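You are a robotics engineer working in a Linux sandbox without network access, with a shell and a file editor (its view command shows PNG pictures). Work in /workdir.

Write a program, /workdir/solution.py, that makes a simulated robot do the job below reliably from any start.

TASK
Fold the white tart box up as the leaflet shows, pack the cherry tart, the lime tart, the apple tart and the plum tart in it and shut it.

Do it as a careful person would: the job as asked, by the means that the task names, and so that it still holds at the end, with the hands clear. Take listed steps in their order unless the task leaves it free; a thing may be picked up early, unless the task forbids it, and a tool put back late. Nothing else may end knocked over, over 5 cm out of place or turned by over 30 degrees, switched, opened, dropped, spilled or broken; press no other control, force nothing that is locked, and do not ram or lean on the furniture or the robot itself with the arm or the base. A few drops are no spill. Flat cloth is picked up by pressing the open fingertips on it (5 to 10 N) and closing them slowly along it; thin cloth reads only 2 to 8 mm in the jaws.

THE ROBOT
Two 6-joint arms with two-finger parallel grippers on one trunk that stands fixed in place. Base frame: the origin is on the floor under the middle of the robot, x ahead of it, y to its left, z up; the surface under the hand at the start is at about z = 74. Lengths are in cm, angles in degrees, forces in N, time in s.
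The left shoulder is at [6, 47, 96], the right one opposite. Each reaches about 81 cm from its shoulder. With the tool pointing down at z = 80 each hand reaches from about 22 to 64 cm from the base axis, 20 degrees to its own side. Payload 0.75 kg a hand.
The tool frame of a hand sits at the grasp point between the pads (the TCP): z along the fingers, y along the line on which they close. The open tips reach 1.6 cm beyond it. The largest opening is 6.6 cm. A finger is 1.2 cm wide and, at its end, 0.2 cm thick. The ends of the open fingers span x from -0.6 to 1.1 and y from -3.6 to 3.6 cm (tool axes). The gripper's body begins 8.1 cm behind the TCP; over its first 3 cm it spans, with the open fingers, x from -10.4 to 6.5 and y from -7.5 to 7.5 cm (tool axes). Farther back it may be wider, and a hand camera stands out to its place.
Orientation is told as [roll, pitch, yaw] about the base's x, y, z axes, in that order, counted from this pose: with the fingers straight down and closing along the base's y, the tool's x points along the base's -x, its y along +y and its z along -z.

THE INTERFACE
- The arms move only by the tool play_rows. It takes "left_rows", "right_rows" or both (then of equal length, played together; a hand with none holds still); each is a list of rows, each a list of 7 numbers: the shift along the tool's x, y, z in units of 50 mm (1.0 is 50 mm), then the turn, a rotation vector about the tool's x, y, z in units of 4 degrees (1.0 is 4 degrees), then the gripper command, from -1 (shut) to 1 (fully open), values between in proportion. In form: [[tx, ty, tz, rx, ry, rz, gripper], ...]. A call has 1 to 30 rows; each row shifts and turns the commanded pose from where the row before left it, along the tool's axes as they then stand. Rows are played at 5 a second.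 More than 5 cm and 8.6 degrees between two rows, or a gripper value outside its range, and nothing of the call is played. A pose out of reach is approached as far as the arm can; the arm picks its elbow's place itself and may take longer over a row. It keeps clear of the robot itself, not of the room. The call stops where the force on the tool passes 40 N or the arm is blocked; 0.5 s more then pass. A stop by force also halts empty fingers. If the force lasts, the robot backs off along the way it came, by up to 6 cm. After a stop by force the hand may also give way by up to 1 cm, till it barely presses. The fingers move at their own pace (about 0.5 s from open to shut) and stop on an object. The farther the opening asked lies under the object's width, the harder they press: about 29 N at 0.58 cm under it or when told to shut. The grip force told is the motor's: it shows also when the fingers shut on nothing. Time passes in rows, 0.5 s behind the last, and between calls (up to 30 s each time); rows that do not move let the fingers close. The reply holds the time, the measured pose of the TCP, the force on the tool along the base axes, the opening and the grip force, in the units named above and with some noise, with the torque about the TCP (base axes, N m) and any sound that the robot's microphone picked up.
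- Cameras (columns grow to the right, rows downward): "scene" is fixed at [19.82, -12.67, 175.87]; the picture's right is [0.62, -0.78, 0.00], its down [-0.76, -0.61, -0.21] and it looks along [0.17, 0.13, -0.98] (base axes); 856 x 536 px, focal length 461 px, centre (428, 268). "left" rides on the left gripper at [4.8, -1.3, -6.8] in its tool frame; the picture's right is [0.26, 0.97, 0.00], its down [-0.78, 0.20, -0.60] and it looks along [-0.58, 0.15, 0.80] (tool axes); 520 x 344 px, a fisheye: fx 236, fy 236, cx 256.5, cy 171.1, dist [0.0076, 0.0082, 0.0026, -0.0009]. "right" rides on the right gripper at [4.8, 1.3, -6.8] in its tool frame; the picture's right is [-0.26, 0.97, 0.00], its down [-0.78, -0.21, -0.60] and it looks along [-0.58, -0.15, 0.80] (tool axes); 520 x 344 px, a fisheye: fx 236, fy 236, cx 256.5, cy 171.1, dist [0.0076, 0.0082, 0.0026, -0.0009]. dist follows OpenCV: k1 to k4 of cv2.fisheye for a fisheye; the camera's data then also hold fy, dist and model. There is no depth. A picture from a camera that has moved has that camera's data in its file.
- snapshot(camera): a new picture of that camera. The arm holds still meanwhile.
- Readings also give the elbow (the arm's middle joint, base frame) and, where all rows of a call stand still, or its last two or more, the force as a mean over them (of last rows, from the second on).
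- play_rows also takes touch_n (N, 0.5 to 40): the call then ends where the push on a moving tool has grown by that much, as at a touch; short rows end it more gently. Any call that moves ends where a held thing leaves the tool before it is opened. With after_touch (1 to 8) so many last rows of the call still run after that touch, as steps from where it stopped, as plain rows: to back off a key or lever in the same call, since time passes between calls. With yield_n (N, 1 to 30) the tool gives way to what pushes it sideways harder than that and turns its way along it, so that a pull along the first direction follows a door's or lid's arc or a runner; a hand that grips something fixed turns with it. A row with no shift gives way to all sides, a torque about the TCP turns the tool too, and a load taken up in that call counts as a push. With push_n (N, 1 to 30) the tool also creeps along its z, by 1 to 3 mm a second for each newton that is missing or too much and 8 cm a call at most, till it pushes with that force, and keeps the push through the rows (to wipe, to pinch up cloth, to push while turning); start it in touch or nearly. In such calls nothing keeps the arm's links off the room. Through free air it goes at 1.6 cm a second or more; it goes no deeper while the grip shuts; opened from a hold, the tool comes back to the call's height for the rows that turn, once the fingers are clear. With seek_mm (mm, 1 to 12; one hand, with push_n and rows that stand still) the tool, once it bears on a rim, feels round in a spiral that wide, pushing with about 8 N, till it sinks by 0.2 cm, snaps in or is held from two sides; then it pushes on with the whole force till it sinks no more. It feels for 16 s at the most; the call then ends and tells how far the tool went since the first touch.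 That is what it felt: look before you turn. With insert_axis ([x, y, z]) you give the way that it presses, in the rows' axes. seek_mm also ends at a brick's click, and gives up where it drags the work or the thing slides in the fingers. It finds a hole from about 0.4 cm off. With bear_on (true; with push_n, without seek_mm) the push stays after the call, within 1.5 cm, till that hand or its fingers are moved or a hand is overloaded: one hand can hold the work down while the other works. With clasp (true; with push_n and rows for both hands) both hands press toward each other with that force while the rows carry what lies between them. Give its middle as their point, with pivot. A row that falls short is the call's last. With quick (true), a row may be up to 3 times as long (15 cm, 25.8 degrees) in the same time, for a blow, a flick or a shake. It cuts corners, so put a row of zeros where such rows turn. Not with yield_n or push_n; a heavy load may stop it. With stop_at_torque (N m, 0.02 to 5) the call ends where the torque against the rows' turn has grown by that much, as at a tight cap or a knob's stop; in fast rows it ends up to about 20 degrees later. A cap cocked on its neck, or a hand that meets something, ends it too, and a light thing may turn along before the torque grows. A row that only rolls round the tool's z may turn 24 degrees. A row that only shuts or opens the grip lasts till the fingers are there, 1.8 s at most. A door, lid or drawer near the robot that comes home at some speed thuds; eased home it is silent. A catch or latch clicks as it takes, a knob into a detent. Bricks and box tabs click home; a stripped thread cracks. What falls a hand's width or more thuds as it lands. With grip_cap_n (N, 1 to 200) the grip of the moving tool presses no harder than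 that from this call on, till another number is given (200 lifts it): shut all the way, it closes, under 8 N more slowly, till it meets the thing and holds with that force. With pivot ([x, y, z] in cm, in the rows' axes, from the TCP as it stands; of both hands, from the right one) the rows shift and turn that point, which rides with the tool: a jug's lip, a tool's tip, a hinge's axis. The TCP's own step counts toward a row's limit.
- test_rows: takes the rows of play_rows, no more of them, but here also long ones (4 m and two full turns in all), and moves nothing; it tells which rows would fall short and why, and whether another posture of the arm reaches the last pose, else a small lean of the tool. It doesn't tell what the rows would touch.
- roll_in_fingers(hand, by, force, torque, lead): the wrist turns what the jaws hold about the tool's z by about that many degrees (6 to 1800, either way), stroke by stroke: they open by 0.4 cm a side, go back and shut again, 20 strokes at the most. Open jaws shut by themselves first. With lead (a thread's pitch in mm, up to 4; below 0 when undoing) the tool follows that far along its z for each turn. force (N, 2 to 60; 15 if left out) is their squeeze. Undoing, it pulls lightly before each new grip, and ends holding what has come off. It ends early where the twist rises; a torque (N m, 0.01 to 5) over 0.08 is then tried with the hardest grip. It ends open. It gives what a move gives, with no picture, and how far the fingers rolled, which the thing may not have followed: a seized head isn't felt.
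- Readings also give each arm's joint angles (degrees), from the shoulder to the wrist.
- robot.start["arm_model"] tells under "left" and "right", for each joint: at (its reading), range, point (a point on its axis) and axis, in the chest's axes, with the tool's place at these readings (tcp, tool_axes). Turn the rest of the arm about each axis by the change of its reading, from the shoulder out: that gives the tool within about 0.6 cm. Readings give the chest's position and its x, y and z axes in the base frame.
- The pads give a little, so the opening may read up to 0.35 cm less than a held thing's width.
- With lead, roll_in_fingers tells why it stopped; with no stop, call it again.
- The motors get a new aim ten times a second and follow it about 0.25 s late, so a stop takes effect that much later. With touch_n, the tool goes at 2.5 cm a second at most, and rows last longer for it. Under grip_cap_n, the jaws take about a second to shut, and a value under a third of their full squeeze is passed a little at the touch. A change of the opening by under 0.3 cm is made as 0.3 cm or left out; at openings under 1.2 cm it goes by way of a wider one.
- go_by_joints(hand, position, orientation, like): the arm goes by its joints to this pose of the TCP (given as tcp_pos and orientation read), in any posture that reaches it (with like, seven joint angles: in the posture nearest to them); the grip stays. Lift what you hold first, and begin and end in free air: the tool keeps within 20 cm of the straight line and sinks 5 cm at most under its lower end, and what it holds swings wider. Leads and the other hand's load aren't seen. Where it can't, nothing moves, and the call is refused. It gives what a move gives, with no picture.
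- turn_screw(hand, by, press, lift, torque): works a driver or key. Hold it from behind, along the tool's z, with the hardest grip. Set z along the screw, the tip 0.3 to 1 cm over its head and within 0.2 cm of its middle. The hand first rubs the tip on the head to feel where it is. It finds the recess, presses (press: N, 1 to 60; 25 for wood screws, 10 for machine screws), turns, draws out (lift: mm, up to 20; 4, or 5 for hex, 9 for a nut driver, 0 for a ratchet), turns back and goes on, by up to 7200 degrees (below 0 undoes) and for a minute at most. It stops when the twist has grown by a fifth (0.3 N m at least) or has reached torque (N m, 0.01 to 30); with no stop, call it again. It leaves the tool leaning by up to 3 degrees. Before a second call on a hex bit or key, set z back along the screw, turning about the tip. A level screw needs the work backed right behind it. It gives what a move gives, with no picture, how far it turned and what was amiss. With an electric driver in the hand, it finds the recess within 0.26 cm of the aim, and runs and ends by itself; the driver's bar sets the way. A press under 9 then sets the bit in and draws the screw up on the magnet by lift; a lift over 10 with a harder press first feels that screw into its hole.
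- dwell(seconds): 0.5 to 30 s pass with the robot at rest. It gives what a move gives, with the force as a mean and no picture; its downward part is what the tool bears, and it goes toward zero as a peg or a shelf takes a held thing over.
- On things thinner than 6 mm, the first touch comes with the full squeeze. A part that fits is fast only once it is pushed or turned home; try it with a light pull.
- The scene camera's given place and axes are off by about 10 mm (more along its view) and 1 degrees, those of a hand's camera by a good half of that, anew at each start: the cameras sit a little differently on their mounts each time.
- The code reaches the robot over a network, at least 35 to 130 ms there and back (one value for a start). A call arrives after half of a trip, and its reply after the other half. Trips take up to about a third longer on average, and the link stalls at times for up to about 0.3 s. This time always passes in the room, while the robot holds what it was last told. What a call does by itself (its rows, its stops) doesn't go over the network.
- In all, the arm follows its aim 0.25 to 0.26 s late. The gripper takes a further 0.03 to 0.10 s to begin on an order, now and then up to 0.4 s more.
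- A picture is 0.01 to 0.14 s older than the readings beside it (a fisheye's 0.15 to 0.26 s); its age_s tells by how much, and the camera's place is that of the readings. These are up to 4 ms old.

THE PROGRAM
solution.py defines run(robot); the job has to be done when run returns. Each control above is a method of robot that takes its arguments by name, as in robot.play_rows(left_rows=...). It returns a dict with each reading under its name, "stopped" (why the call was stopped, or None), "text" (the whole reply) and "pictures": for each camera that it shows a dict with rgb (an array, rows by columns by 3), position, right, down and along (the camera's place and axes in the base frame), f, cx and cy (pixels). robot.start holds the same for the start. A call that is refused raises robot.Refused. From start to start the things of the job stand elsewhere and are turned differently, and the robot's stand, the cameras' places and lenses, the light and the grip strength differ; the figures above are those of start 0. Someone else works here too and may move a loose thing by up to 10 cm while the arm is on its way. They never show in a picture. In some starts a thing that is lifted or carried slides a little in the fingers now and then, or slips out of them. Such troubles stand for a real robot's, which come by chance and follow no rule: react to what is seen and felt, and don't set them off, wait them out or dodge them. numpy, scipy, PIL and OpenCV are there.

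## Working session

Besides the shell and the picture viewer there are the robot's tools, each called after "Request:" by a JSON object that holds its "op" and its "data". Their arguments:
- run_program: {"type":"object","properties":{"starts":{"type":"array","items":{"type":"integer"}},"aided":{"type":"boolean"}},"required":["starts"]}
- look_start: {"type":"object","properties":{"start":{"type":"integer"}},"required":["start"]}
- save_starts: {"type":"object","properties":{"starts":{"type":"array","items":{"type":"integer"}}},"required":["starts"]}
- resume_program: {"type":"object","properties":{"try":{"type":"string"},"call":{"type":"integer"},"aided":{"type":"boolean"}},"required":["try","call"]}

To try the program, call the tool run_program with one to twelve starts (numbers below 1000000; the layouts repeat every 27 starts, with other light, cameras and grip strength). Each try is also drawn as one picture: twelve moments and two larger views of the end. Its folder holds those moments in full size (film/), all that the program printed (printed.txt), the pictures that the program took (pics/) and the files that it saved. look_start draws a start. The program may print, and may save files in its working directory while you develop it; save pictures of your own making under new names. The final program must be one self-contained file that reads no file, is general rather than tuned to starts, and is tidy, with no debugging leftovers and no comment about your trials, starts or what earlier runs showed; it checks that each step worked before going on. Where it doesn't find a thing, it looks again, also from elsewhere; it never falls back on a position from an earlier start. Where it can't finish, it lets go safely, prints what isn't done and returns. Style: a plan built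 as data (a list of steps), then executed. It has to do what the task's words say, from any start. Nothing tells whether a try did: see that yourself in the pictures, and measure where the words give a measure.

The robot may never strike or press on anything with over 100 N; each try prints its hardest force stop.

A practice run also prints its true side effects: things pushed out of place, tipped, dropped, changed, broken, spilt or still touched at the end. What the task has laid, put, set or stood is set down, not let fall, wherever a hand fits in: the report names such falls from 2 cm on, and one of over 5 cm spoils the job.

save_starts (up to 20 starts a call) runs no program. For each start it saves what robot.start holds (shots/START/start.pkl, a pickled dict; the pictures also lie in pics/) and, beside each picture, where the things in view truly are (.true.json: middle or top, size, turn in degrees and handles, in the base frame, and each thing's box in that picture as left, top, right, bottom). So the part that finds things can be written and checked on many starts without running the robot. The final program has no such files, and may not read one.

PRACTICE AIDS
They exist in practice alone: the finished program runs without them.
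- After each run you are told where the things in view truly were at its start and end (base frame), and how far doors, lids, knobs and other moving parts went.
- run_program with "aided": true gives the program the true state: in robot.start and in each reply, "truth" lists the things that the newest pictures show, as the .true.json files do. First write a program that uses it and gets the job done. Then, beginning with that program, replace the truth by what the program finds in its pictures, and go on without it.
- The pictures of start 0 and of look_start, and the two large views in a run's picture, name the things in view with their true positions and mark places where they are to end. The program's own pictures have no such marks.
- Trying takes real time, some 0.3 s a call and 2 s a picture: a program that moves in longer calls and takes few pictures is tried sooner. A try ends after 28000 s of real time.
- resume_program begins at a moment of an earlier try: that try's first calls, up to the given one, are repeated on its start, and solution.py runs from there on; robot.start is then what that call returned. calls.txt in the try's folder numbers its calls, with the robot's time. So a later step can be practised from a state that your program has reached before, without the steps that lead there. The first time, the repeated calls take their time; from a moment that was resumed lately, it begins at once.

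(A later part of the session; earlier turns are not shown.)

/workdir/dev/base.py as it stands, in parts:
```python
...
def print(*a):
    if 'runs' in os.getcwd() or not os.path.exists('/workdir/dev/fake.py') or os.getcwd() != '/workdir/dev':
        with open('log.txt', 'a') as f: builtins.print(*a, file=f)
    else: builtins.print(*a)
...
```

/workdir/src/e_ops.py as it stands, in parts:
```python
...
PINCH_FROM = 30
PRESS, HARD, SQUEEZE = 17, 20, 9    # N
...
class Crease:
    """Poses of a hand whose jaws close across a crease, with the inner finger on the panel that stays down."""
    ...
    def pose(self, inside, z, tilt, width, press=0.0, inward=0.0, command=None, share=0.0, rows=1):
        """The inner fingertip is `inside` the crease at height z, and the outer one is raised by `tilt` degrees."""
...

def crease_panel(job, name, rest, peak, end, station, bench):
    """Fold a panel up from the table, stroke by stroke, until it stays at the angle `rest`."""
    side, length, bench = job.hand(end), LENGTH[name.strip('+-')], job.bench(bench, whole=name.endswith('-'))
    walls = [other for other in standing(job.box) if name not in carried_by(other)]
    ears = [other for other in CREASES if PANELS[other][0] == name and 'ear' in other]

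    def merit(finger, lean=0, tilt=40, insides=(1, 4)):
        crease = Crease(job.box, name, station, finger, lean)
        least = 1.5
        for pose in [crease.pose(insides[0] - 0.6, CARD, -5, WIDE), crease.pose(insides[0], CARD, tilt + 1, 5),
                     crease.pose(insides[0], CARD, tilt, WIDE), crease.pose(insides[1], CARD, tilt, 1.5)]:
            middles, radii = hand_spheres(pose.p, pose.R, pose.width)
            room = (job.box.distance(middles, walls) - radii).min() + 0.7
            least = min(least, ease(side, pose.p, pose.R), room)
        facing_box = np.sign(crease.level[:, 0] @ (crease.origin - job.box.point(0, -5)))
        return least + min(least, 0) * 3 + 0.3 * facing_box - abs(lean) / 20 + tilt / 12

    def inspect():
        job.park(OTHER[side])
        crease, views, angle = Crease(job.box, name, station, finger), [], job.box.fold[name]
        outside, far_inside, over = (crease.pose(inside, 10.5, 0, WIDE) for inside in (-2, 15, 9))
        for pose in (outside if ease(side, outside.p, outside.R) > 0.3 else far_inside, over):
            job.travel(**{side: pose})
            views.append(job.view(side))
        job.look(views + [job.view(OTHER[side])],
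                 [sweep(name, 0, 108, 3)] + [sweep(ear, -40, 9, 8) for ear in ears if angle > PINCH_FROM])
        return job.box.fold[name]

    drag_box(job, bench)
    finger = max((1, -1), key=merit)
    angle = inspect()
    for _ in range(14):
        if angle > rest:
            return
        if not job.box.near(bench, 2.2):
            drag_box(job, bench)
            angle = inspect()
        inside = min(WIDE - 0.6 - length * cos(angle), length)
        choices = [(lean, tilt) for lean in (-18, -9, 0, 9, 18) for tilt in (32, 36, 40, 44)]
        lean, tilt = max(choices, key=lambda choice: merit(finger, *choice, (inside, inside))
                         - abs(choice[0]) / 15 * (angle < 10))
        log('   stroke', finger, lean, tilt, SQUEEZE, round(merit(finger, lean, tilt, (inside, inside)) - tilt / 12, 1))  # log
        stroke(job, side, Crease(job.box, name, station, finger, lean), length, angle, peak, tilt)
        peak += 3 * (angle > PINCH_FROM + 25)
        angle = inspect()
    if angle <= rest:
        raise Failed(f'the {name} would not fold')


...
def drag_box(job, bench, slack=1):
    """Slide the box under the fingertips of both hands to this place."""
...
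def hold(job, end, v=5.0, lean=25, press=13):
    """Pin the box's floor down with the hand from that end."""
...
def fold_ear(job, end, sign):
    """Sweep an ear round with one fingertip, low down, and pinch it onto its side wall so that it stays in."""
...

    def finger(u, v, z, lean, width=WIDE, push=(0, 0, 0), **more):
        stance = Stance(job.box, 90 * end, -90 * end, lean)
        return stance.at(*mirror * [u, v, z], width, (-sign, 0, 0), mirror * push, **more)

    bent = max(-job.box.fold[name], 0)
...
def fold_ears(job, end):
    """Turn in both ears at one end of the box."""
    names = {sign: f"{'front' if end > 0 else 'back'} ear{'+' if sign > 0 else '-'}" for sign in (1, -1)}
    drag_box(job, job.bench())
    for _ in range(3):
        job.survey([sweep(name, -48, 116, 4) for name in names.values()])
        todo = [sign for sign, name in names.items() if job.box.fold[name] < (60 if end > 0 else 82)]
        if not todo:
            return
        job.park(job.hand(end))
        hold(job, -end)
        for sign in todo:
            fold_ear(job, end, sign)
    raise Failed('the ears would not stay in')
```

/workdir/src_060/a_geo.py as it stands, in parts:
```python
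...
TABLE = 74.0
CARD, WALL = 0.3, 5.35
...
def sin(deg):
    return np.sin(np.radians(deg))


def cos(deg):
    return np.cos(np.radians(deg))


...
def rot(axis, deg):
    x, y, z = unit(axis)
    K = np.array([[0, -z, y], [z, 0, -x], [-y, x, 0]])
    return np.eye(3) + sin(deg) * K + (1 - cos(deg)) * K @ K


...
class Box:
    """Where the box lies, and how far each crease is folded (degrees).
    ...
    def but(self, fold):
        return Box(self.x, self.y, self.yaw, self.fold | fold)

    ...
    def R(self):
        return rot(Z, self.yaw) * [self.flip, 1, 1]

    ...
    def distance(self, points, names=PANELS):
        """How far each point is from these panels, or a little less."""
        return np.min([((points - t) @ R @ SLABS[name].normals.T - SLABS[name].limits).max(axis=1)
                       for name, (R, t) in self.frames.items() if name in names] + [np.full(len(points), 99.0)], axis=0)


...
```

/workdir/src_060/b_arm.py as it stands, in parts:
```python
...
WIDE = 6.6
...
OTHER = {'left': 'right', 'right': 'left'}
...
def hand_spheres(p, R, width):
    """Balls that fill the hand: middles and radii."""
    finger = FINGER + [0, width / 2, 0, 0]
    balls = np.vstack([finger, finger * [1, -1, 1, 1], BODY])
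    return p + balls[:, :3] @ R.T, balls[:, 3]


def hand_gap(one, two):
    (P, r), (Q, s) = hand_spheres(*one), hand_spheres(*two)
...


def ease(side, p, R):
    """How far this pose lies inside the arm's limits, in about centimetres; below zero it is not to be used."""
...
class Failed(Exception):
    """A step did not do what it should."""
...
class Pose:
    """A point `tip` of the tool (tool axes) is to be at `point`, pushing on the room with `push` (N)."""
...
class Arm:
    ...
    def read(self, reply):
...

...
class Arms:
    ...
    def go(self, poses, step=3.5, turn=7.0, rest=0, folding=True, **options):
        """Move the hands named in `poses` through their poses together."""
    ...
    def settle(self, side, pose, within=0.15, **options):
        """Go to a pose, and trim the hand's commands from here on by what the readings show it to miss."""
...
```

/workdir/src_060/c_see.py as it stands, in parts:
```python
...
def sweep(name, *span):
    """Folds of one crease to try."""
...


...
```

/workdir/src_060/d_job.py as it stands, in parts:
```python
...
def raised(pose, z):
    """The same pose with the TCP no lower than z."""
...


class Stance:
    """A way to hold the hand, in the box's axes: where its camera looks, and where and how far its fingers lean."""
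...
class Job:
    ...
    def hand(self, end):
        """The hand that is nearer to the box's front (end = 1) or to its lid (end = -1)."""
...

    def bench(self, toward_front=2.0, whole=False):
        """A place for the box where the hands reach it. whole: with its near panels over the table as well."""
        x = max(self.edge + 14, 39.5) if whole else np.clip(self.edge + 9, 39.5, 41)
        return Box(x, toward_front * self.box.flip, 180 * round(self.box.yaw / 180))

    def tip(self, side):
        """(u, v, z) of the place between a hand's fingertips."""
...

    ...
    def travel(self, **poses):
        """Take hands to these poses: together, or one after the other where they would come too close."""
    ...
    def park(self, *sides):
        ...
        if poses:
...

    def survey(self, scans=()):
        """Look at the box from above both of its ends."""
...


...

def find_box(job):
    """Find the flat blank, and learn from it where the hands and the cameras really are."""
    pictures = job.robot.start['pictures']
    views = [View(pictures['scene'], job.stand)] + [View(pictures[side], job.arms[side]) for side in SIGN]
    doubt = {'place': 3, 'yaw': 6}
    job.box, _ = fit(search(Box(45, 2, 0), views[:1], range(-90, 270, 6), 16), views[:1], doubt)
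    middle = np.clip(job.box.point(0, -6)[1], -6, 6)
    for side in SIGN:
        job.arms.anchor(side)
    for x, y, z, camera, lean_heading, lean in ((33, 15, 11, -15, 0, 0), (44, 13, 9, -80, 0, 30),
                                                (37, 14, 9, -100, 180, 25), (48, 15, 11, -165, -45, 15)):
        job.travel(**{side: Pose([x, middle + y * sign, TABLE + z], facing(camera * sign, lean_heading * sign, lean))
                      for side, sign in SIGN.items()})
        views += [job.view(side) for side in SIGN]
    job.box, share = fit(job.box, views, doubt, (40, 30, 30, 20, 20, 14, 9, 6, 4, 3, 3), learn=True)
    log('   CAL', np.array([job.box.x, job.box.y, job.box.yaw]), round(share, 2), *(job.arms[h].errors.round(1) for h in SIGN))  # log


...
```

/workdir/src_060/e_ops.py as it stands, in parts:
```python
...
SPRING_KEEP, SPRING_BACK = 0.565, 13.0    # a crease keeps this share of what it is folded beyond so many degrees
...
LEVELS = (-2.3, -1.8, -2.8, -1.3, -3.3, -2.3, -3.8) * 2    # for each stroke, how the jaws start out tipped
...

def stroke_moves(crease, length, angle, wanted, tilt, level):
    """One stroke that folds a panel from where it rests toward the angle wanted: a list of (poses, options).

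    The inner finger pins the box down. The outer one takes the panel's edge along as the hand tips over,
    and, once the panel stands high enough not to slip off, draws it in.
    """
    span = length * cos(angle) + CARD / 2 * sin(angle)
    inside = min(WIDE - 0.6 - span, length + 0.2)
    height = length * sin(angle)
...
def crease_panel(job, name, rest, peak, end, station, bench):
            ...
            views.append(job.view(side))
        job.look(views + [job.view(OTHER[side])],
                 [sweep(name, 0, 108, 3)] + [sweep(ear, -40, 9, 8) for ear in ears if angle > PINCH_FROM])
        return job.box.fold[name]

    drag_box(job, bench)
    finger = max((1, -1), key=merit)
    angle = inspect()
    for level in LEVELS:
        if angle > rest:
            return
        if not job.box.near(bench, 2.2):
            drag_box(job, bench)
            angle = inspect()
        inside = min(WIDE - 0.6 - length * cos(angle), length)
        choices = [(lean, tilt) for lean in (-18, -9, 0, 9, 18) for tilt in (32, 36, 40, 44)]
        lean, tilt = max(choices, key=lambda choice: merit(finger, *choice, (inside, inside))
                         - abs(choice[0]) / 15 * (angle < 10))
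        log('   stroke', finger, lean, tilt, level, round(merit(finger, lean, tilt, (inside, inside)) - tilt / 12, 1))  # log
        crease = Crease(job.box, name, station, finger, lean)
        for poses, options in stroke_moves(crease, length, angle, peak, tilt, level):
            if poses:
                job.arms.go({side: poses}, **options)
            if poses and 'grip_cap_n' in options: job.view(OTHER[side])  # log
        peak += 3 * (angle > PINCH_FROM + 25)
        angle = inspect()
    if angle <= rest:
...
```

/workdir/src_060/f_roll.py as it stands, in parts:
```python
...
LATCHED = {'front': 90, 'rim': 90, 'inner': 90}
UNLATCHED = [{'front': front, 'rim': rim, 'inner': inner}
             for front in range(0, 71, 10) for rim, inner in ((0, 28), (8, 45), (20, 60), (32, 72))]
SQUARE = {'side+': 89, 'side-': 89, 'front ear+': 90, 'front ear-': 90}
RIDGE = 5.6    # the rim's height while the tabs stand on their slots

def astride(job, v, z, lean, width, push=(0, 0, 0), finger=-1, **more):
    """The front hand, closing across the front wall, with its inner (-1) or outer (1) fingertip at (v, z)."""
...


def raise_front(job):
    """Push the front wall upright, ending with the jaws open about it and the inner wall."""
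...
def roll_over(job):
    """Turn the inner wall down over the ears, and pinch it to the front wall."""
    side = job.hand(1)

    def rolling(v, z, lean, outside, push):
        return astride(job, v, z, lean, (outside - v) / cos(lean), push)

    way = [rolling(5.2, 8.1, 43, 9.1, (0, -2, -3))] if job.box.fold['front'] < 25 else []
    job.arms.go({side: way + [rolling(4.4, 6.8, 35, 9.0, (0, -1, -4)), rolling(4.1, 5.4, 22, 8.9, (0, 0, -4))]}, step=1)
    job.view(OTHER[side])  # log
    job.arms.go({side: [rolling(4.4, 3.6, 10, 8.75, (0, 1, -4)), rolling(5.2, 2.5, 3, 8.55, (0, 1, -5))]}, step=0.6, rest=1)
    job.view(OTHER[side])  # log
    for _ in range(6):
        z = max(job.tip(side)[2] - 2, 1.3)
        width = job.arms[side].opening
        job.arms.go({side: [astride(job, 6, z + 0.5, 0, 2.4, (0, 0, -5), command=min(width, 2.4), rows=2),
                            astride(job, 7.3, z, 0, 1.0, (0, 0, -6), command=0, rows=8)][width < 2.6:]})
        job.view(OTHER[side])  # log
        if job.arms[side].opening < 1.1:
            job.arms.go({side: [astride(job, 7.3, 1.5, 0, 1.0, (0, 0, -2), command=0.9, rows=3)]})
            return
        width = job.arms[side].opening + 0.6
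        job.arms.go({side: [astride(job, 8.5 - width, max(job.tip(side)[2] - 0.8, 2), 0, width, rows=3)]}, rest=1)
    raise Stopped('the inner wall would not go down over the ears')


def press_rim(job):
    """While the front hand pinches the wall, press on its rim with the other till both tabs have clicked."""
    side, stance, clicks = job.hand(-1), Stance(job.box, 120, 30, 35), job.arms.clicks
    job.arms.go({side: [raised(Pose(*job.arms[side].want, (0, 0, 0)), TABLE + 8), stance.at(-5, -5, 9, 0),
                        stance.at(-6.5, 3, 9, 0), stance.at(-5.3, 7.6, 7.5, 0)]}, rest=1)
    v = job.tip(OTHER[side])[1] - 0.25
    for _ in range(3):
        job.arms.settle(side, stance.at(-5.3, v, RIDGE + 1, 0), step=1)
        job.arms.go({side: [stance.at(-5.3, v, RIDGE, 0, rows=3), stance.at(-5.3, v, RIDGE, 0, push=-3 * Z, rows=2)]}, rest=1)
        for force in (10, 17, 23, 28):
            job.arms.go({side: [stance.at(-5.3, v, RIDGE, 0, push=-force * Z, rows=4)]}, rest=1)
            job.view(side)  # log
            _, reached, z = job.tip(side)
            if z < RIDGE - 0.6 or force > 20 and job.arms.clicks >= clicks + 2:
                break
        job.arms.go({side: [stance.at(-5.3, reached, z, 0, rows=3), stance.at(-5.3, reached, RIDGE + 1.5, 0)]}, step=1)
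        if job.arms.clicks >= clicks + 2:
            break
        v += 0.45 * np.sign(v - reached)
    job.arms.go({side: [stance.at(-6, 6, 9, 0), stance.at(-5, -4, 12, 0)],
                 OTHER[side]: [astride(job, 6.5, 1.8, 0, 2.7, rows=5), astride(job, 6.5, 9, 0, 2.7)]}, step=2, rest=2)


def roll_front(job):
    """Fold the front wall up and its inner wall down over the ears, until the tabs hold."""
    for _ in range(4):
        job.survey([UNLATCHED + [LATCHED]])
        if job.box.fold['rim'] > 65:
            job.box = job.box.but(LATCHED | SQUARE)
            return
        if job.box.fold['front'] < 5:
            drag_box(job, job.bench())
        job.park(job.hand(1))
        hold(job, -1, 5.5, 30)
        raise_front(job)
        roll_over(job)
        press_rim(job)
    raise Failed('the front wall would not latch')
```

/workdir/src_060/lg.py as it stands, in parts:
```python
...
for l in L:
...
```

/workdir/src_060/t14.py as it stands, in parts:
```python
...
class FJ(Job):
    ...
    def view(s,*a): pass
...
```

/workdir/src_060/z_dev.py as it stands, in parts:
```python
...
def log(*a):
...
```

```bash
cd /workdir/src; cp ../src_060/e_ops.py e_ops.py; sed -n 1,34p e_ops.py | grep -n -e LEVELS -e HARD -e 'def pose' -A1 | head -20; python3 - <<'E'
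s=open('e_ops.py').read()
a=s.index('def stroke_moves'); b=s.index('def crease_panel')
s=s[:a]+'''def seat(job, side, crease, inside):
    """Press the inner fingertip on the card, and tip the hand till the outer one just touches the table."""
    arm, level, step = job.arms[side], -2.2, 0
    for _ in range(6):
        level += step
        job.arms.go({side: [crease.pose(inside, CARD, level, WIDE, PRESS, share=0.12, rows=2)]}, rest=2)
        on_outer = 0.5 + 100 * arm.torque @ crease.axis / (WIDE * max(arm.force[2], 10))
        if on_outer < 0.35 and (on_outer > 0.15 or step > 0):
            break
        step = 0.4 if on_outer > 0.35 else -0.5
    log('   LEVEL', round(level, 1), round(on_outer, 2))  # log
    return level


def stroke(job, side, crease, length, angle, wanted, tilt):
    """Fold a panel from where it rests toward the angle wanted.

    The inner finger pins the box down. The outer one takes the panel's edge along as the hand tips over,
    and, once the panel stands high enough not to slip off, draws it in.
    """
    span, height = length * cos(angle) + CARD / 2 * sin(angle), length * sin(angle)
    inside = min(WIDE - GAP - span, length + 0.2)
    under = min(0.8, inside - 0.3)    # so that the inner finger cannot slide into the crease
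    pinch = angle > PINCH_FROM and wanted > 130

    def width(tilt):
        return inside * cos(tilt) + np.sqrt(max(length ** 2 - (height + inside * sin(tilt)) ** 2, 0))

    def at(tilt, width, press, command=None, rows=1):
        return crease.pose(inside, CARD, tilt, width, press, 2, command, rows=rows)

    while not pinch and tilt > 5 and tilt + np.degrees(np.arcsin(min((height + inside * sin(tilt)) / length, 1))) > wanted:
        tilt -= 1
    job.arms.go({side: [crease.pose(inside, height + 4, -2, WIDE), crease.pose(inside, CARD + 0.4, -2, WIDE, rows=2),
                        crease.pose(inside, CARD, -2, WIDE, PRESS, share=0.12, rows=3)]})
    level = seat(job, side, crease, inside) if height < 0.6 else -2
    way = [crease.pose(inside, CARD, level, inside + span, PRESS, command=inside + span - under, share=0.12, rows=5)]
    job.arms.go({side: way + [at(t, width(t), PRESS, width(t) - under) for t in tilt * np.array([0.22, 0.6, 1])]},
                grip_cap_n=9 if pinch else 12)
    job.view(OTHER[side])  # log
    closed = width(tilt)
    if pinch:
        folded = min(wanted, 90 + tilt + np.degrees(np.arcsin(min(inside * cos(tilt) / length, 1))))
        closed = min((inside * sin(folded) + CARD) / sin(folded - tilt), closed - under)
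        press, rows = (HARD, 10) if folded > 135 else (10, 2)
        way = [at(tilt, w, force) for w, force in np.linspace((width(tilt) - under, 10), (closed, press), 6)]
        job.arms.go({side: way + [at(tilt, closed, press, closed - 0.4, rows)]}, grip_cap_n=30)
        job.view(OTHER[side])  # log
    way = [crease.pose(inside, CARD, tilt, w, 5) for w in np.linspace(closed, WIDE, int((WIDE - closed) / 0.6) + 3)]
    job.arms.go({side: way + [crease.pose(inside, 3, tilt * 0.7, WIDE), crease.pose(inside, 8, tilt * 0.3, WIDE)]})


'''+s[b:]
import re
s=re.sub(r'LEVELS = .*\n','',s)
s=re.sub(r'HARD = .*\n','PRESS, HARD = 17, 20    # N\nGAP = 0.5    # between the outer finger and the panel as the hand comes down\n',s)
s=s.replace('for level in LEVELS:','for _ in range(14):').replace('min(WIDE - 0.6 - length * cos(angle), length)','min(WIDE - GAP - length * cos(angle), length)')
s=s.replace("finger, lean, tilt, level, round(","finger, lean, tilt, 0, round(")
a=s.index("        crease = Crease(job.box, name, station, finger, lean)\n        for poses, options"); b=s.index("        peak += 3")
s=s[:a]+"        stroke(job, side, Crease(job.box, name, station, finger, lean), length, angle, peak, tilt)\n"+s[b:]
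s=s.replace("[sweep(name, 0, 108, 3)]","[sweep(name, 0, int(min(angle + 65, 108)), 3)]")
open('e_ops.py','w').write(s)
E
sed -n 1,12p e_ops.py; grep -n HARD ../src_060/e_ops.py | head -1
```

```text
8:HARD = 20
9:LEVELS = (-2.3, -1.8, -2.8, -1.3, -3.3, -2.3, -3.8) * 2    # for each stroke, how the jaws start out tipped
10-LENGTH = {'side': 5.15, 'wing': 4.43, 'flap': 4.2, 'inner': 5.0}
--
29:    def pose(self, inside, z, tilt, width, press=0.0, inward=0.0, command=None, share=0.0, rows=1):
30-        """The inner fingertip is `inside` the crease at height z, and the outer one is raised by `tilt` degrees."""
from d_job import *  # dev


# ---------------------------------------------------------------- folding a panel that lies on the table

SPRING_KEEP, SPRING_BACK = 0.565, 13.0    # a crease keeps this share of what it is folded beyond so many degrees
PINCH_FROM = 30
PRESS, HARD = 17, 20    # N
GAP = 0.5    # between the outer finger and the panel as the hand comes down
LENGTH = {'side': 5.15, 'wing': 4.43, 'flap': 4.2, 'inner': 5.0}


8:HARD = 20
```

```bash
cd /workdir/src; cat > t40.py <<'E'
from h_lid import *
np.set_printoptions(precision=1,suppress=True,linewidth=200)
F={'side+':89,'side-':89,'front':90,'rim':90,'inner':90,'front ear+':90,'front ear-':90,'back ear+':88,'back ear-':88,'flap':52,'wing+':88,'wing-':88}
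def on_wing(box,back,lid,lean,s,depth,side=0):
    tot=back+lid
    v=-8.15-5.1*cos(back)-s*cos(tot)+depth*sin(tot); z=.15+5.1*sin(back)+s*sin(tot)+depth*cos(tot)
    st=Stance(box,90,90,lean); st.R=rot(box.R@Y,-side*box.flip)@st.R
    return st.at(-7.65,v,z,0)
for y in (3.5,1.5):
  box=Box(40,y,0,F)
  for s,depth in ((9.5,1.7),(9.5,2.6),(7,2.6),(11.5,2.6)):
    print('y',y,'s',s,'depth',depth)
    for back,lid in ((0,0),(70,0),(60,30),(62,38),(75,35)):
        b=box.but({'back':back,'lid':lid}); out=[]
        for lean in ((44,30) if back==0 else (-10,-18,-26,-34)):
            p=on_wing(box,back,lid,lean,s,depth); m,r=hand_spheres(p.p,p.R,0.3)
            pin=Stance(box,0,-90,55).at(1.5,6.8,5.2,0.1)
            out.append('%d: e%.1f lid%.1f flap%.1f gap%.0f'%(lean,ease('right',p.p,p.R),(b.distance(m,['lid'])-r).min(),(b.distance(m,['flap'])-r).min(),hand_gap((p.p,p.R,.3),(pin.p,pin.R,.1))))
        print('  ',back,lid,' | '.join(out))
E
python3 t40.py
```

```text
y 3.5 s 9.5 depth 1.7
   0 0 44: e6.9 lid1.4 flap0.5 gap30 | 30: e4.9 lid1.5 flap1.4 gap28
   70 0 -10: e7.6 lid0.5 flap-0.8 gap14 | -18: e5.4 lid0.6 flap-0.2 gap13 | -26: e3.3 lid0.7 flap0.4 gap11 | -34: e1.3 lid0.9 flap1.2 gap10
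   60 30 -10: e5.6 lid-0.5 flap-1.0 gap12 | -18: e3.3 lid0.2 flap-0.9 gap11 | -26: e1.1 lid0.4 flap-0.9 gap9 | -34: e-1.0 lid0.5 flap-0.3 gap8
   62 38 -10: e4.2 lid-0.7 flap-0.8 gap11 | -18: e1.9 lid-0.7 flap-1.0 gap9 | -26: e-0.4 lid-0.0 flap-1.1 gap8 | -34: e-2.4 lid0.4 flap-0.9 gap7
   75 35 -10: e2.0 lid-0.6 flap-1.0 gap9 | -18: e-0.3 lid-0.6 flap-0.9 gap8 | -26: e-2.6 lid-0.9 flap-1.1 gap7 | -34: e-4.7 lid-0.2 flap-1.0 gap6
y 3.5 s 9.5 depth 2.6
   0 0 44: e7.0 lid2.3 flap1.3 gap30 | 30: e5.1 lid2.4 flap2.2 gap28
   70 0 -10: e6.9 lid1.4 flap-0.3 gap14 | -18: e4.6 lid1.5 flap0.3 gap12 | -26: e2.5 lid1.6 flap1.1 gap11 | -34: e0.5 lid1.8 flap1.9 gap10
   60 30 -10: e4.9 lid0.2 flap-0.9 gap12 | -18: e2.5 lid1.1 flap-0.9 gap10 | -26: e0.4 lid1.3 flap-0.6 gap9 | -34: e-1.7 lid1.4 flap-0.1 gap8
   62 38 -10: e3.5 lid-0.6 flap-1.1 gap10 | -18: e1.1 lid-0.0 flap-0.9 gap9 | -26: e-1.1 lid0.9 flap-1.0 gap8 | -34: e-3.2 lid1.3 flap-0.7 gap7
   75 35 -10: e1.4 lid-0.6 flap-0.9 gap9 | -18: e-1.0 lid-0.7 flap-0.9 gap7 | -26: e-3.3 lid-0.3 flap-1.0 gap6 | -34: e-5.4 lid0.6 flap-0.8 gap5
y 3.5 s 7 depth 2.6
   0 0 44: e7.0 lid2.3 flap0.9 gap28 | 30: e4.8 lid2.4 flap3.3 gap26
   70 0 -10: e6.7 lid0.8 flap-0.7 gap12 | -18: e4.4 lid1.5 flap-0.4 gap11 | -26: e2.2 lid1.6 flap-0.1 gap10 | -34: e0.1 lid1.8 flap1.2 gap9
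   60 30 -10: e5.4 lid-0.2 flap-0.9 gap11 | -18: e3.0 lid0.2 flap-1.1 gap9 | -26: e0.8 lid0.3 flap-0.9 gap8 | -34: e-1.3 lid1.4 flap-0.6 gap7
   62 38 -10: e4.4 lid-0.9 flap-1.4 gap9 | -18: e2.0 lid-0.3 flap-1.2 gap8 | -26: e-0.3 lid0.1 flap-0.9 gap7 | -34: e-2.5 lid0.3 flap-1.0 gap6
   75 35 -10: e2.6 lid-0.6 flap-0.4 gap8 | -18: e0.1 lid-1.2 flap-1.1 gap7 | -26: e-2.2 lid-0.4 flap-1.5 gap6 | -34: e-4.4 lid0.0 flap-0.7 gap4
y 3.5 s 11.5 depth 2.6
   0 0 44: e7.0 lid2.3 flap1.4 gap32 | 30: e5.4 lid2.4 flap2.9 gap30
   70 0 -10: e6.9 lid1.4 flap-0.3 gap15 | -18: e4.7 lid1.5 flap-0.1 gap13 | -26: e2.6 lid1.6 flap0.4 gap12 | -34: e0.7 lid1.8 flap1.3 gap11
   60 30 -10: e4.3 lid0.5 flap-0.7 gap13 | -18: e2.1 lid1.1 flap-0.5 gap11 | -26: e-0.1 lid1.3 flap-0.4 gap10 | -34: e-2.3 lid1.4 flap-0.2 gap8
   62 38 -10: e2.7 lid-0.0 flap-0.6 gap11 | -18: e0.4 lid0.4 flap-0.7 gap9 | -26: e-1.8 lid0.9 flap-0.6 gap8 | -34: e-3.8 lid1.3 flap-0.4 gap7
   75 35 -10: e0.4 lid-0.6 flap-0.7 gap9 | -18: e-2.0 lid-0.2 flap-0.6 gap8 | -26: e-4.2 lid0.3 flap-0.6 gap7 | -34: e-6.3 lid0.7 flap-0.6 gap6
y 1.5 s 9.5 depth 1.7
   0 0 44: e6.3 lid1.4 flap0.5 gap30 | 30: e5.2 lid1.5 flap1.4 gap28
   70 0 -10: e9.3 lid0.5 flap-0.8 gap14 | -18: e7.1 lid0.6 flap-0.2 gap13 | -26: e5.0 lid0.7 flap0.4 gap11 | -34: e3.0 lid0.9 flap1.2 gap10
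   60 30 -10: e7.3 lid-0.5 flap-1.0 gap12 | -18: e5.0 lid0.2 flap-0.9 gap11 | -26: e2.9 lid0.4 flap-0.9 gap9 | -34: e0.9 lid0.5 flap-0.3 gap8
   62 38 -10: e5.9 lid-0.7 flap-0.8 gap11 | -18: e3.6 lid-0.7 flap-1.0 gap9 | -26: e1.4 lid-0.0 flap-1.1 gap8 | -34: e-0.6 lid0.4 flap-0.9 gap7
   75 35 -10: e3.8 lid-0.6 flap-1.0 gap9 | -18: e1.4 lid-0.6 flap-0.9 gap8 | -26: e-0.8 lid-0.9 flap-1.1 gap7 | -34: e-2.9 lid-0.2 flap-1.0 gap6
y 1.5 s 9.5 depth 2.6
   0 0 44: e7.0 lid2.3 flap1.3 gap30 | 30: e5.4 lid2.4 flap2.2 gap28
   70 0 -10: e8.5 lid1.4 flap-0.3 gap14 | -18: e6.3 lid1.5 flap0.3 gap12 | -26: e4.2 lid1.6 flap1.1 gap11 | -34: e2.2 lid1.8 flap1.9 gap10
   60 30 -10: e6.5 lid0.2 flap-0.9 gap12 | -18: e4.2 lid1.1 flap-0.9 gap10 | -26: e2.1 lid1.3 flap-0.6 gap9 | -34: e0.1 lid1.4 flap-0.1 gap8
   62 38 -10: e5.2 lid-0.6 flap-1.1 gap10 | -18: e2.9 lid-0.0 flap-0.9 gap9 | -26: e0.7 lid0.9 flap-1.0 gap8 | -34: e-1.6 lid1.3 flap-0.7 gap7
   75 35 -10: e3.1 lid-0.6 flap-0.9 gap9 | -18: e0.7 lid-0.7 flap-0.9 gap7 | -26: e-1.5 lid-0.3 flap-1.0 gap6 | -34: e-3.6 lid0.6 flap-0.8 gap5
y 1.5 s 7 depth 2.6
   0 0 44: e7.0 lid2.3 flap0.9 gap28 | 30: e5.1 lid2.4 flap3.3 gap26
   70 0 -10: e8.4 lid0.8 flap-0.7 gap12 | -18: e6.1 lid1.5 flap-0.4 gap11 | -26: e3.9 lid1.6 flap-0.1 gap10 | -34: e1.9 lid1.8 flap1.2 gap9
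   60 30 -10: e7.1 lid-0.2 flap-0.9 gap11 | -18: e4.8 lid0.2 flap-1.1 gap9 | -26: e2.5 lid0.3 flap-0.9 gap8 | -34: e0.5 lid1.4 flap-0.6 gap7
   62 38 -10: e6.1 lid-0.9 flap-1.4 gap9 | -18: e3.7 lid-0.3 flap-1.2 gap8 | -26: e1.4 lid0.1 flap-0.9 gap7 | -34: e-0.7 lid0.3 flap-1.0 gap6
   75 35 -10: e4.3 lid-0.6 flap-0.4 gap8 | -18: e1.9 lid-1.2 flap-1.1 gap7 | -26: e-0.4 lid-0.4 flap-1.5 gap6 | -34: e-2.5 lid0.0 flap-0.7 gap4
y 1.5 s 11.5 depth 2.6
   0 0 44: e6.7 lid2.3 flap1.4 gap32 | 30: e5.7 lid2.4 flap2.9 gap30
   70 0 -10: e8.5 lid1.4 flap-0.3 gap15 | -18: e6.3 lid1.5 flap-0.1 gap13 | -26: e4.3 lid1.6 flap0.4 gap12 | -34: e2.4 lid1.8 flap1.3 gap11
   60 30 -10: e6.0 lid0.5 flap-0.7 gap13 | -18: e3.8 lid1.1 flap-0.5 gap11 | -26: e1.7 lid1.3 flap-0.4 gap10 | -34: e-0.3 lid1.4 flap-0.2 gap8
   62 38 -10: e4.4 lid-0.0 flap-0.6 gap11 | -18: e2.1 lid0.4 flap-0.7 gap9 | -26: e-0.0 lid0.9 flap-0.6 gap8 | -34: e-2.1 lid1.3 flap-0.4 gap7
   75 35 -10: e2.1 lid-0.6 flap-0.7 gap9 | -18: e-0.3 lid-0.2 flap-0.6 gap8 | -26: e-2.5 lid0.3 flap-0.6 gap7 | -34: e-4.5 lid0.7 flap-0.6 gap6
```

```bash
cd /workdir/src; python3 - <<'E'
import re
s=open('d_job.py').read()
s=s.replace('''def find_box(job):''','''def until(done, tries, complaint):
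    """Ask for one try after another until done() says so."""
    for count in range(tries):
        if done():
            return
        yield count
    if not done():
        raise Failed(complaint)


def find_box(job):''')
s=s.replace('''    def bench(self, toward_front=2.0, whole=False):
        """A place for the box where the hands reach it. whole: with its near panels over the table as well."""
        x = max(self.edge + 14, 39.5) if whole else np.clip(self.edge + 9, 39.5, 41)
''','''    def bench(self, toward_front=2.0, whole=False, nearest=39.5):
        """A place for the box where the hands reach it. whole: with its near panels over the table as well."""
        x = max(self.edge + 14, nearest) if whole else np.clip(self.edge + 9, nearest, 41)
''')
open('d_job.py','w').write(s)

s=open('e_ops.py').read()
s=re.sub(r'SPRING_KEEP, SPRING_BACK = .*\n','',s)
s=s.replace('''    def finger(u, v, z, lean, width=WIDE, push=(0, 0, 0), **more):
        stance = Stance(job.box, 90 * end, -90 * end, lean)
''','''    def finger(u, v, z, lean, width=WIDE, push=(0, 0, 0), **more):
        skew = np.clip(8 * (u - 11), 0, 25) * (sign < 0)    # keeps the hand off the robot's body
        stance = Stance(job.box, 90 * end, -(90 + skew) * end, lean)
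''')
a=s.index('    drag_box(job, job.bench())\n    for _ in range(3):')
s=s[:a]+'''
    def sticking_out():
        return [sign for sign, name in names.items() if job.box.fold[name] < (60 if end > 0 else 82)]

    def turned_in():
        job.survey([sweep(name, -48, 116, 4) for name in names.values()])
        return not sticking_out()

    drag_box(job, job.bench(nearest=41))
    for _ in until(turned_in, 4, 'the ears would not stay in'):
        job.park(job.hand(end))
        hold(job, -end)
        for sign in sticking_out():
            fold_ear(job, end, sign)
'''
open('e_ops.py','w').write(s)

s=open('f_roll.py').read()
s=s.replace('''            job.arms.go({side: [astride(job, 7.3, 1.5, 0, 1.0, (0, 0, -2), command=0.9, rows=3)]})
            return
''','''            return
''')
a=s.index('def press_rim')
s=s[:a]+'''def press_rim(job):
    """While the front hand lightly pinches the wall, press on its rim with the other till both tabs have clicked."""
    front, side, stance, clicks = job.hand(1), job.hand(-1), Stance(job.box, 120, 30, 35), job.arms.clicks

    def pinch(force):
        job.arms.go({front: [astride(job, 7.3, 1.5, 0, 1.0, (0, 0, -2), command=0, rows=5)]}, grip_cap_n=force)

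    pinch(LIGHT_PINCH)
    job.arms.go({side: [raised(Pose(*job.arms[side].want, (0, 0, 0)), TABLE + 8), stance.at(-5, -5, 9, 0),
                        stance.at(-6.5, 3, 9, 0), stance.at(-5.3, 7.6, 7.5, 0)]}, rest=1)
    v = job.tip(front)[1] - 0.25
    for _ in range(3):
        job.arms.settle(side, stance.at(-5.3, v, RIDGE + 1, 0), step=1)
        job.arms.go({side: [stance.at(-5.3, v, RIDGE, 0, rows=3), stance.at(-5.3, v, RIDGE, 0, push=-3 * Z, rows=2)]}, rest=1)
        for force in (10, 17, 23, 28):
            job.arms.go({side: [stance.at(-5.3, v, RIDGE, 0, push=-force * Z, rows=4)]}, rest=1)
            job.view(side)  # log
            _, reached, z = job.tip(side)
            if z < RIDGE - 0.6 or force > 20 and job.arms.clicks >= clicks + 2:
                break
        job.arms.go({side: [stance.at(-5.3, reached, z, 0, rows=3), stance.at(-5.3, reached, RIDGE + 1.5, 0)]}, step=1)
        if job.arms.clicks >= clicks + 2:
            break
        if z < RIDGE - 0.6:
            v += 0.45 * np.sign(v - reached)
        pinch(30)
        pinch(LIGHT_PINCH - 1)
    job.arms.go({side: [stance.at(-6, 6, 9, 0), stance.at(-5, -4, 12, 0)],
                 front: [astride(job, 6.5, 1.8, 0, 2.7, rows=5), astride(job, 6.5, 9, 0, 2.7)]},
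                step=2, rest=2, grip_cap_n=200)


def pinning(job, v, z, down=0.0):
    """The front hand, with the back of a finger on the rim."""
    return Stance(job.box, 0, -90, 55).at(1.5, v, z, 0.1, push=-down * Z, rows=2)


def roll_front(job):
    """Fold the front wall up and its inner wall down over the ears, until the tabs hold."""
    def standing_up():
        job.survey([UNLATCHED + [LATCHED]])
        return job.box.fold['rim'] > 65

    for _ in until(standing_up, 4, 'the front wall would not latch'):
        if job.box.fold['front'] < 5:
            drag_box(job, job.bench(nearest=41))
        job.park(job.hand(1))
        hold(job, -1, 5.5, 30)
        raise_front(job)
        roll_over(job)
        press_rim(job)
    job.box = job.box.but(LATCHED | SQUARE)
    for count in until(lambda: job.arms.clicks >= 2, 2, 'the tabs would not click home'):
        job.travel(**{job.hand(1): pinning(job, 6.8, 8)})
        job.arms.go({job.hand(1): [pinning(job, 6.8, 5.5)] + [pinning(job, 6.8, 5.3, 18 + 8 * count)] * 3
                     + [pinning(job, 6.8, 5.6), pinning(job, 8, 9)]}, step=2)
'''
s=s.replace("RIDGE = 5.6 ","LIGHT_PINCH = 5    # N: holds the inner wall in, yet lets it slide down\nRIDGE = 5.6 ")
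open('f_roll.py','w').write(s)
E
grep -n SPRING *.py | grep -v '^t[0-9]' | head; python3 lg.py 060_start0 19 20 1 | cut -c1-200 | sed -n 1,64p | grep -v SEE | tail -32
```

```text
e_ops.py:14:    return rest / SPRING_KEEP + SPRING_BACK
[592] t=876 r [-7.65 -18.37 12.04] off [0.08 -0.29 0.07] r [0 -0.1 -0] F [-1 -0 -4] w 2.54 gf 0.1
 [593] left ([39.6, 3.9, 74.1], 1.0, 0) {front: 89.5, back ear+: 91.9}
[594] t=878 l [1.5 8 9] off [-0.34 -0.18 0.14] r [-0.1 -0 0.1] F [4 -2 -5] w 0.0 gf 22.7
[595] t=881 l [-2 16.82 14.85] off [-0.25 -0.1 0.5] r [-0.1 -0.4 -0.2] F [5 -2 -2] w 6.59 gf 0.1
[595] t=881 r [-10.58 -23.5 20.74] off [0.06 -0.28 -0] r [-0 -0 0] F [3 4 -0] w 6.59 gf 0.2
[598] t=886 l [1.95 8.11 8.92] off [-0.18 -0.13 0.56] r [-0.3 -0 -0] F [-2 0 0] w 0.0 gf 22.8
[598] t=886 r [-1.05 -30.72 5.69] off [-0.23 -0.35 -0.21] r [-0 0.2 0.1] F [1 1 3] w 0.0 gf 6.5
[599] t=887 l [1.5 6.8 5.2] off [-0.47 0.1 0.23] r [0.6 -0.6 -0.9] F [-2 -1 18] w 0.0 gf 22.7
[600] t=893 r [-1.5 -5.25 10.63] off [0.21 -0.38 0.12] r [-0.2 -0 -0.2] F [-4 -5 4] w 6.36 gf 0.2
 [601] left ([39.6, 3.9, 74.1], 1.0, 0) {back: 90.6, lid: 23.9}
[602] t=895 r [-1.5 -2.96 8.31] off [0.3 -0.2 0.3] r [0.5 -0.3 -0.5] F [-3 -5 3] w 6.36 gf 0.6
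 [603] left ([39.6, 3.9, 74.1], 1.0, 0) {lid: 55.7, wing+: 86.8}
[604] t=899 l [1.5 7.98 15.25] off [-0.31 -0.16 0.62] r [-0.1 -0.2 0.1] F [-3 4 -0] w 3.2 gf 0.2
[606] t=901 l [1.5 7.98 10.75] off [-0.24 -0.19 0.86] r [-0.3 -0.4 -0.1] F [0 -1 3] w 3.2 gf 0.0
 [607] right ([39.6, 3.9, 74.1], 1.0, 0) {lid: 62.1}
[608] t=903 l [1.5 6.01 9.16] off [-0.01 0.16 0.41] r [0.2 -0.1 0.1] F [1 2 4] w 2.54 gf 0.6
[609] t=904 l [1.5 6.2 8.41] off [-0.07 0.15 0.48] r [-0.1 -0.4 0.3] F [-1 2 3] w 2.57 gf 0.7
[610] t=905 l [1.5 6.2 8.41] off [-0.09 0.09 -0.02] r [0 -0.1 0.3] F [-5 7 4] w 2.57 gf 1.4
 [611] right ([39.7, 3.7, 74.1], 0.0, 0) {back: 86.5, lid: 73.5, flap: 94.8}
[612] t=907 l [1.5 6.69 5.86] off [-0.01 -0.46 1.22] r [-1.4 -0.7 -0.2] F [-1 4 13] w 2.81 gf 8.2
[612] t=907 r [-1.5 -2.5 7.24] off [0.18 -0.4 -0.15] r [-0.2 0.2 -0.4] F [-5 -7 0] w 6.4 gf 0.7
 [613] right ([39.7, 3.4, 74.1], 0.0, 0) {front: 90.5, lid: 78.1, flap: 91.9, back ear-: 89.3}
[614] t=908 r [-1.5 -2.31 6.51] off [0.2 -0.49 0.52] r [0.3 0.1 -0] F [-7 -13 8] w 6.28 gf 0.1
[615] t=910 l [1.95 7.19 7.87] off [-0.28 -0.27 -0] r [-0.2 0.4 0.1] F [4 -2 -4] w 2.54 gf 0.0
 [616] left ([39.5, 4.2, 74.1], 2.0, 0) {front: 89.5, flap: 89.9}
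[617] t=912 r [-1.5 -2.2 5.35] off [0.24 0.46 1.7] r [1.5 -0.8 -0] F [-7 -9 13] w 6.32 gf 0.1
 [618] left ([39.6, 4.3, 74.1], 2.0, 0) {back: 89.9, lid: 74.0, flap: 94.4}
[619] t=915 l [1.5 6 5.2] off [-0.22 -1.31 3.73] r [-2.8 -1.8 -0.7] F [-10 9 34] w 0.0 gf 21.3
 [620] right ([39.7, 4.4, 74.1], 2.0, 0) {rim: 88.1, inner: 92.4, back: 85.9, lid: 78.6, flap: 89.5}
[621] t=917 l [1.5 6 12] off [-0.55 -0.44 0.45] r [-0.1 -0.3 -0.4] F [-0 -0 -3] w 0.0 gf 20.9
[621] t=917 r [-1.5 -4 12] off [-0.14 -0.17 -0.25] r [-0.3 0.2 0.2] F [6 7 -0] w 6.36 gf 0.1
 [622] right ([39.4, 5.0, 74.1], 2.0, 0) {inner: 90.9}
```

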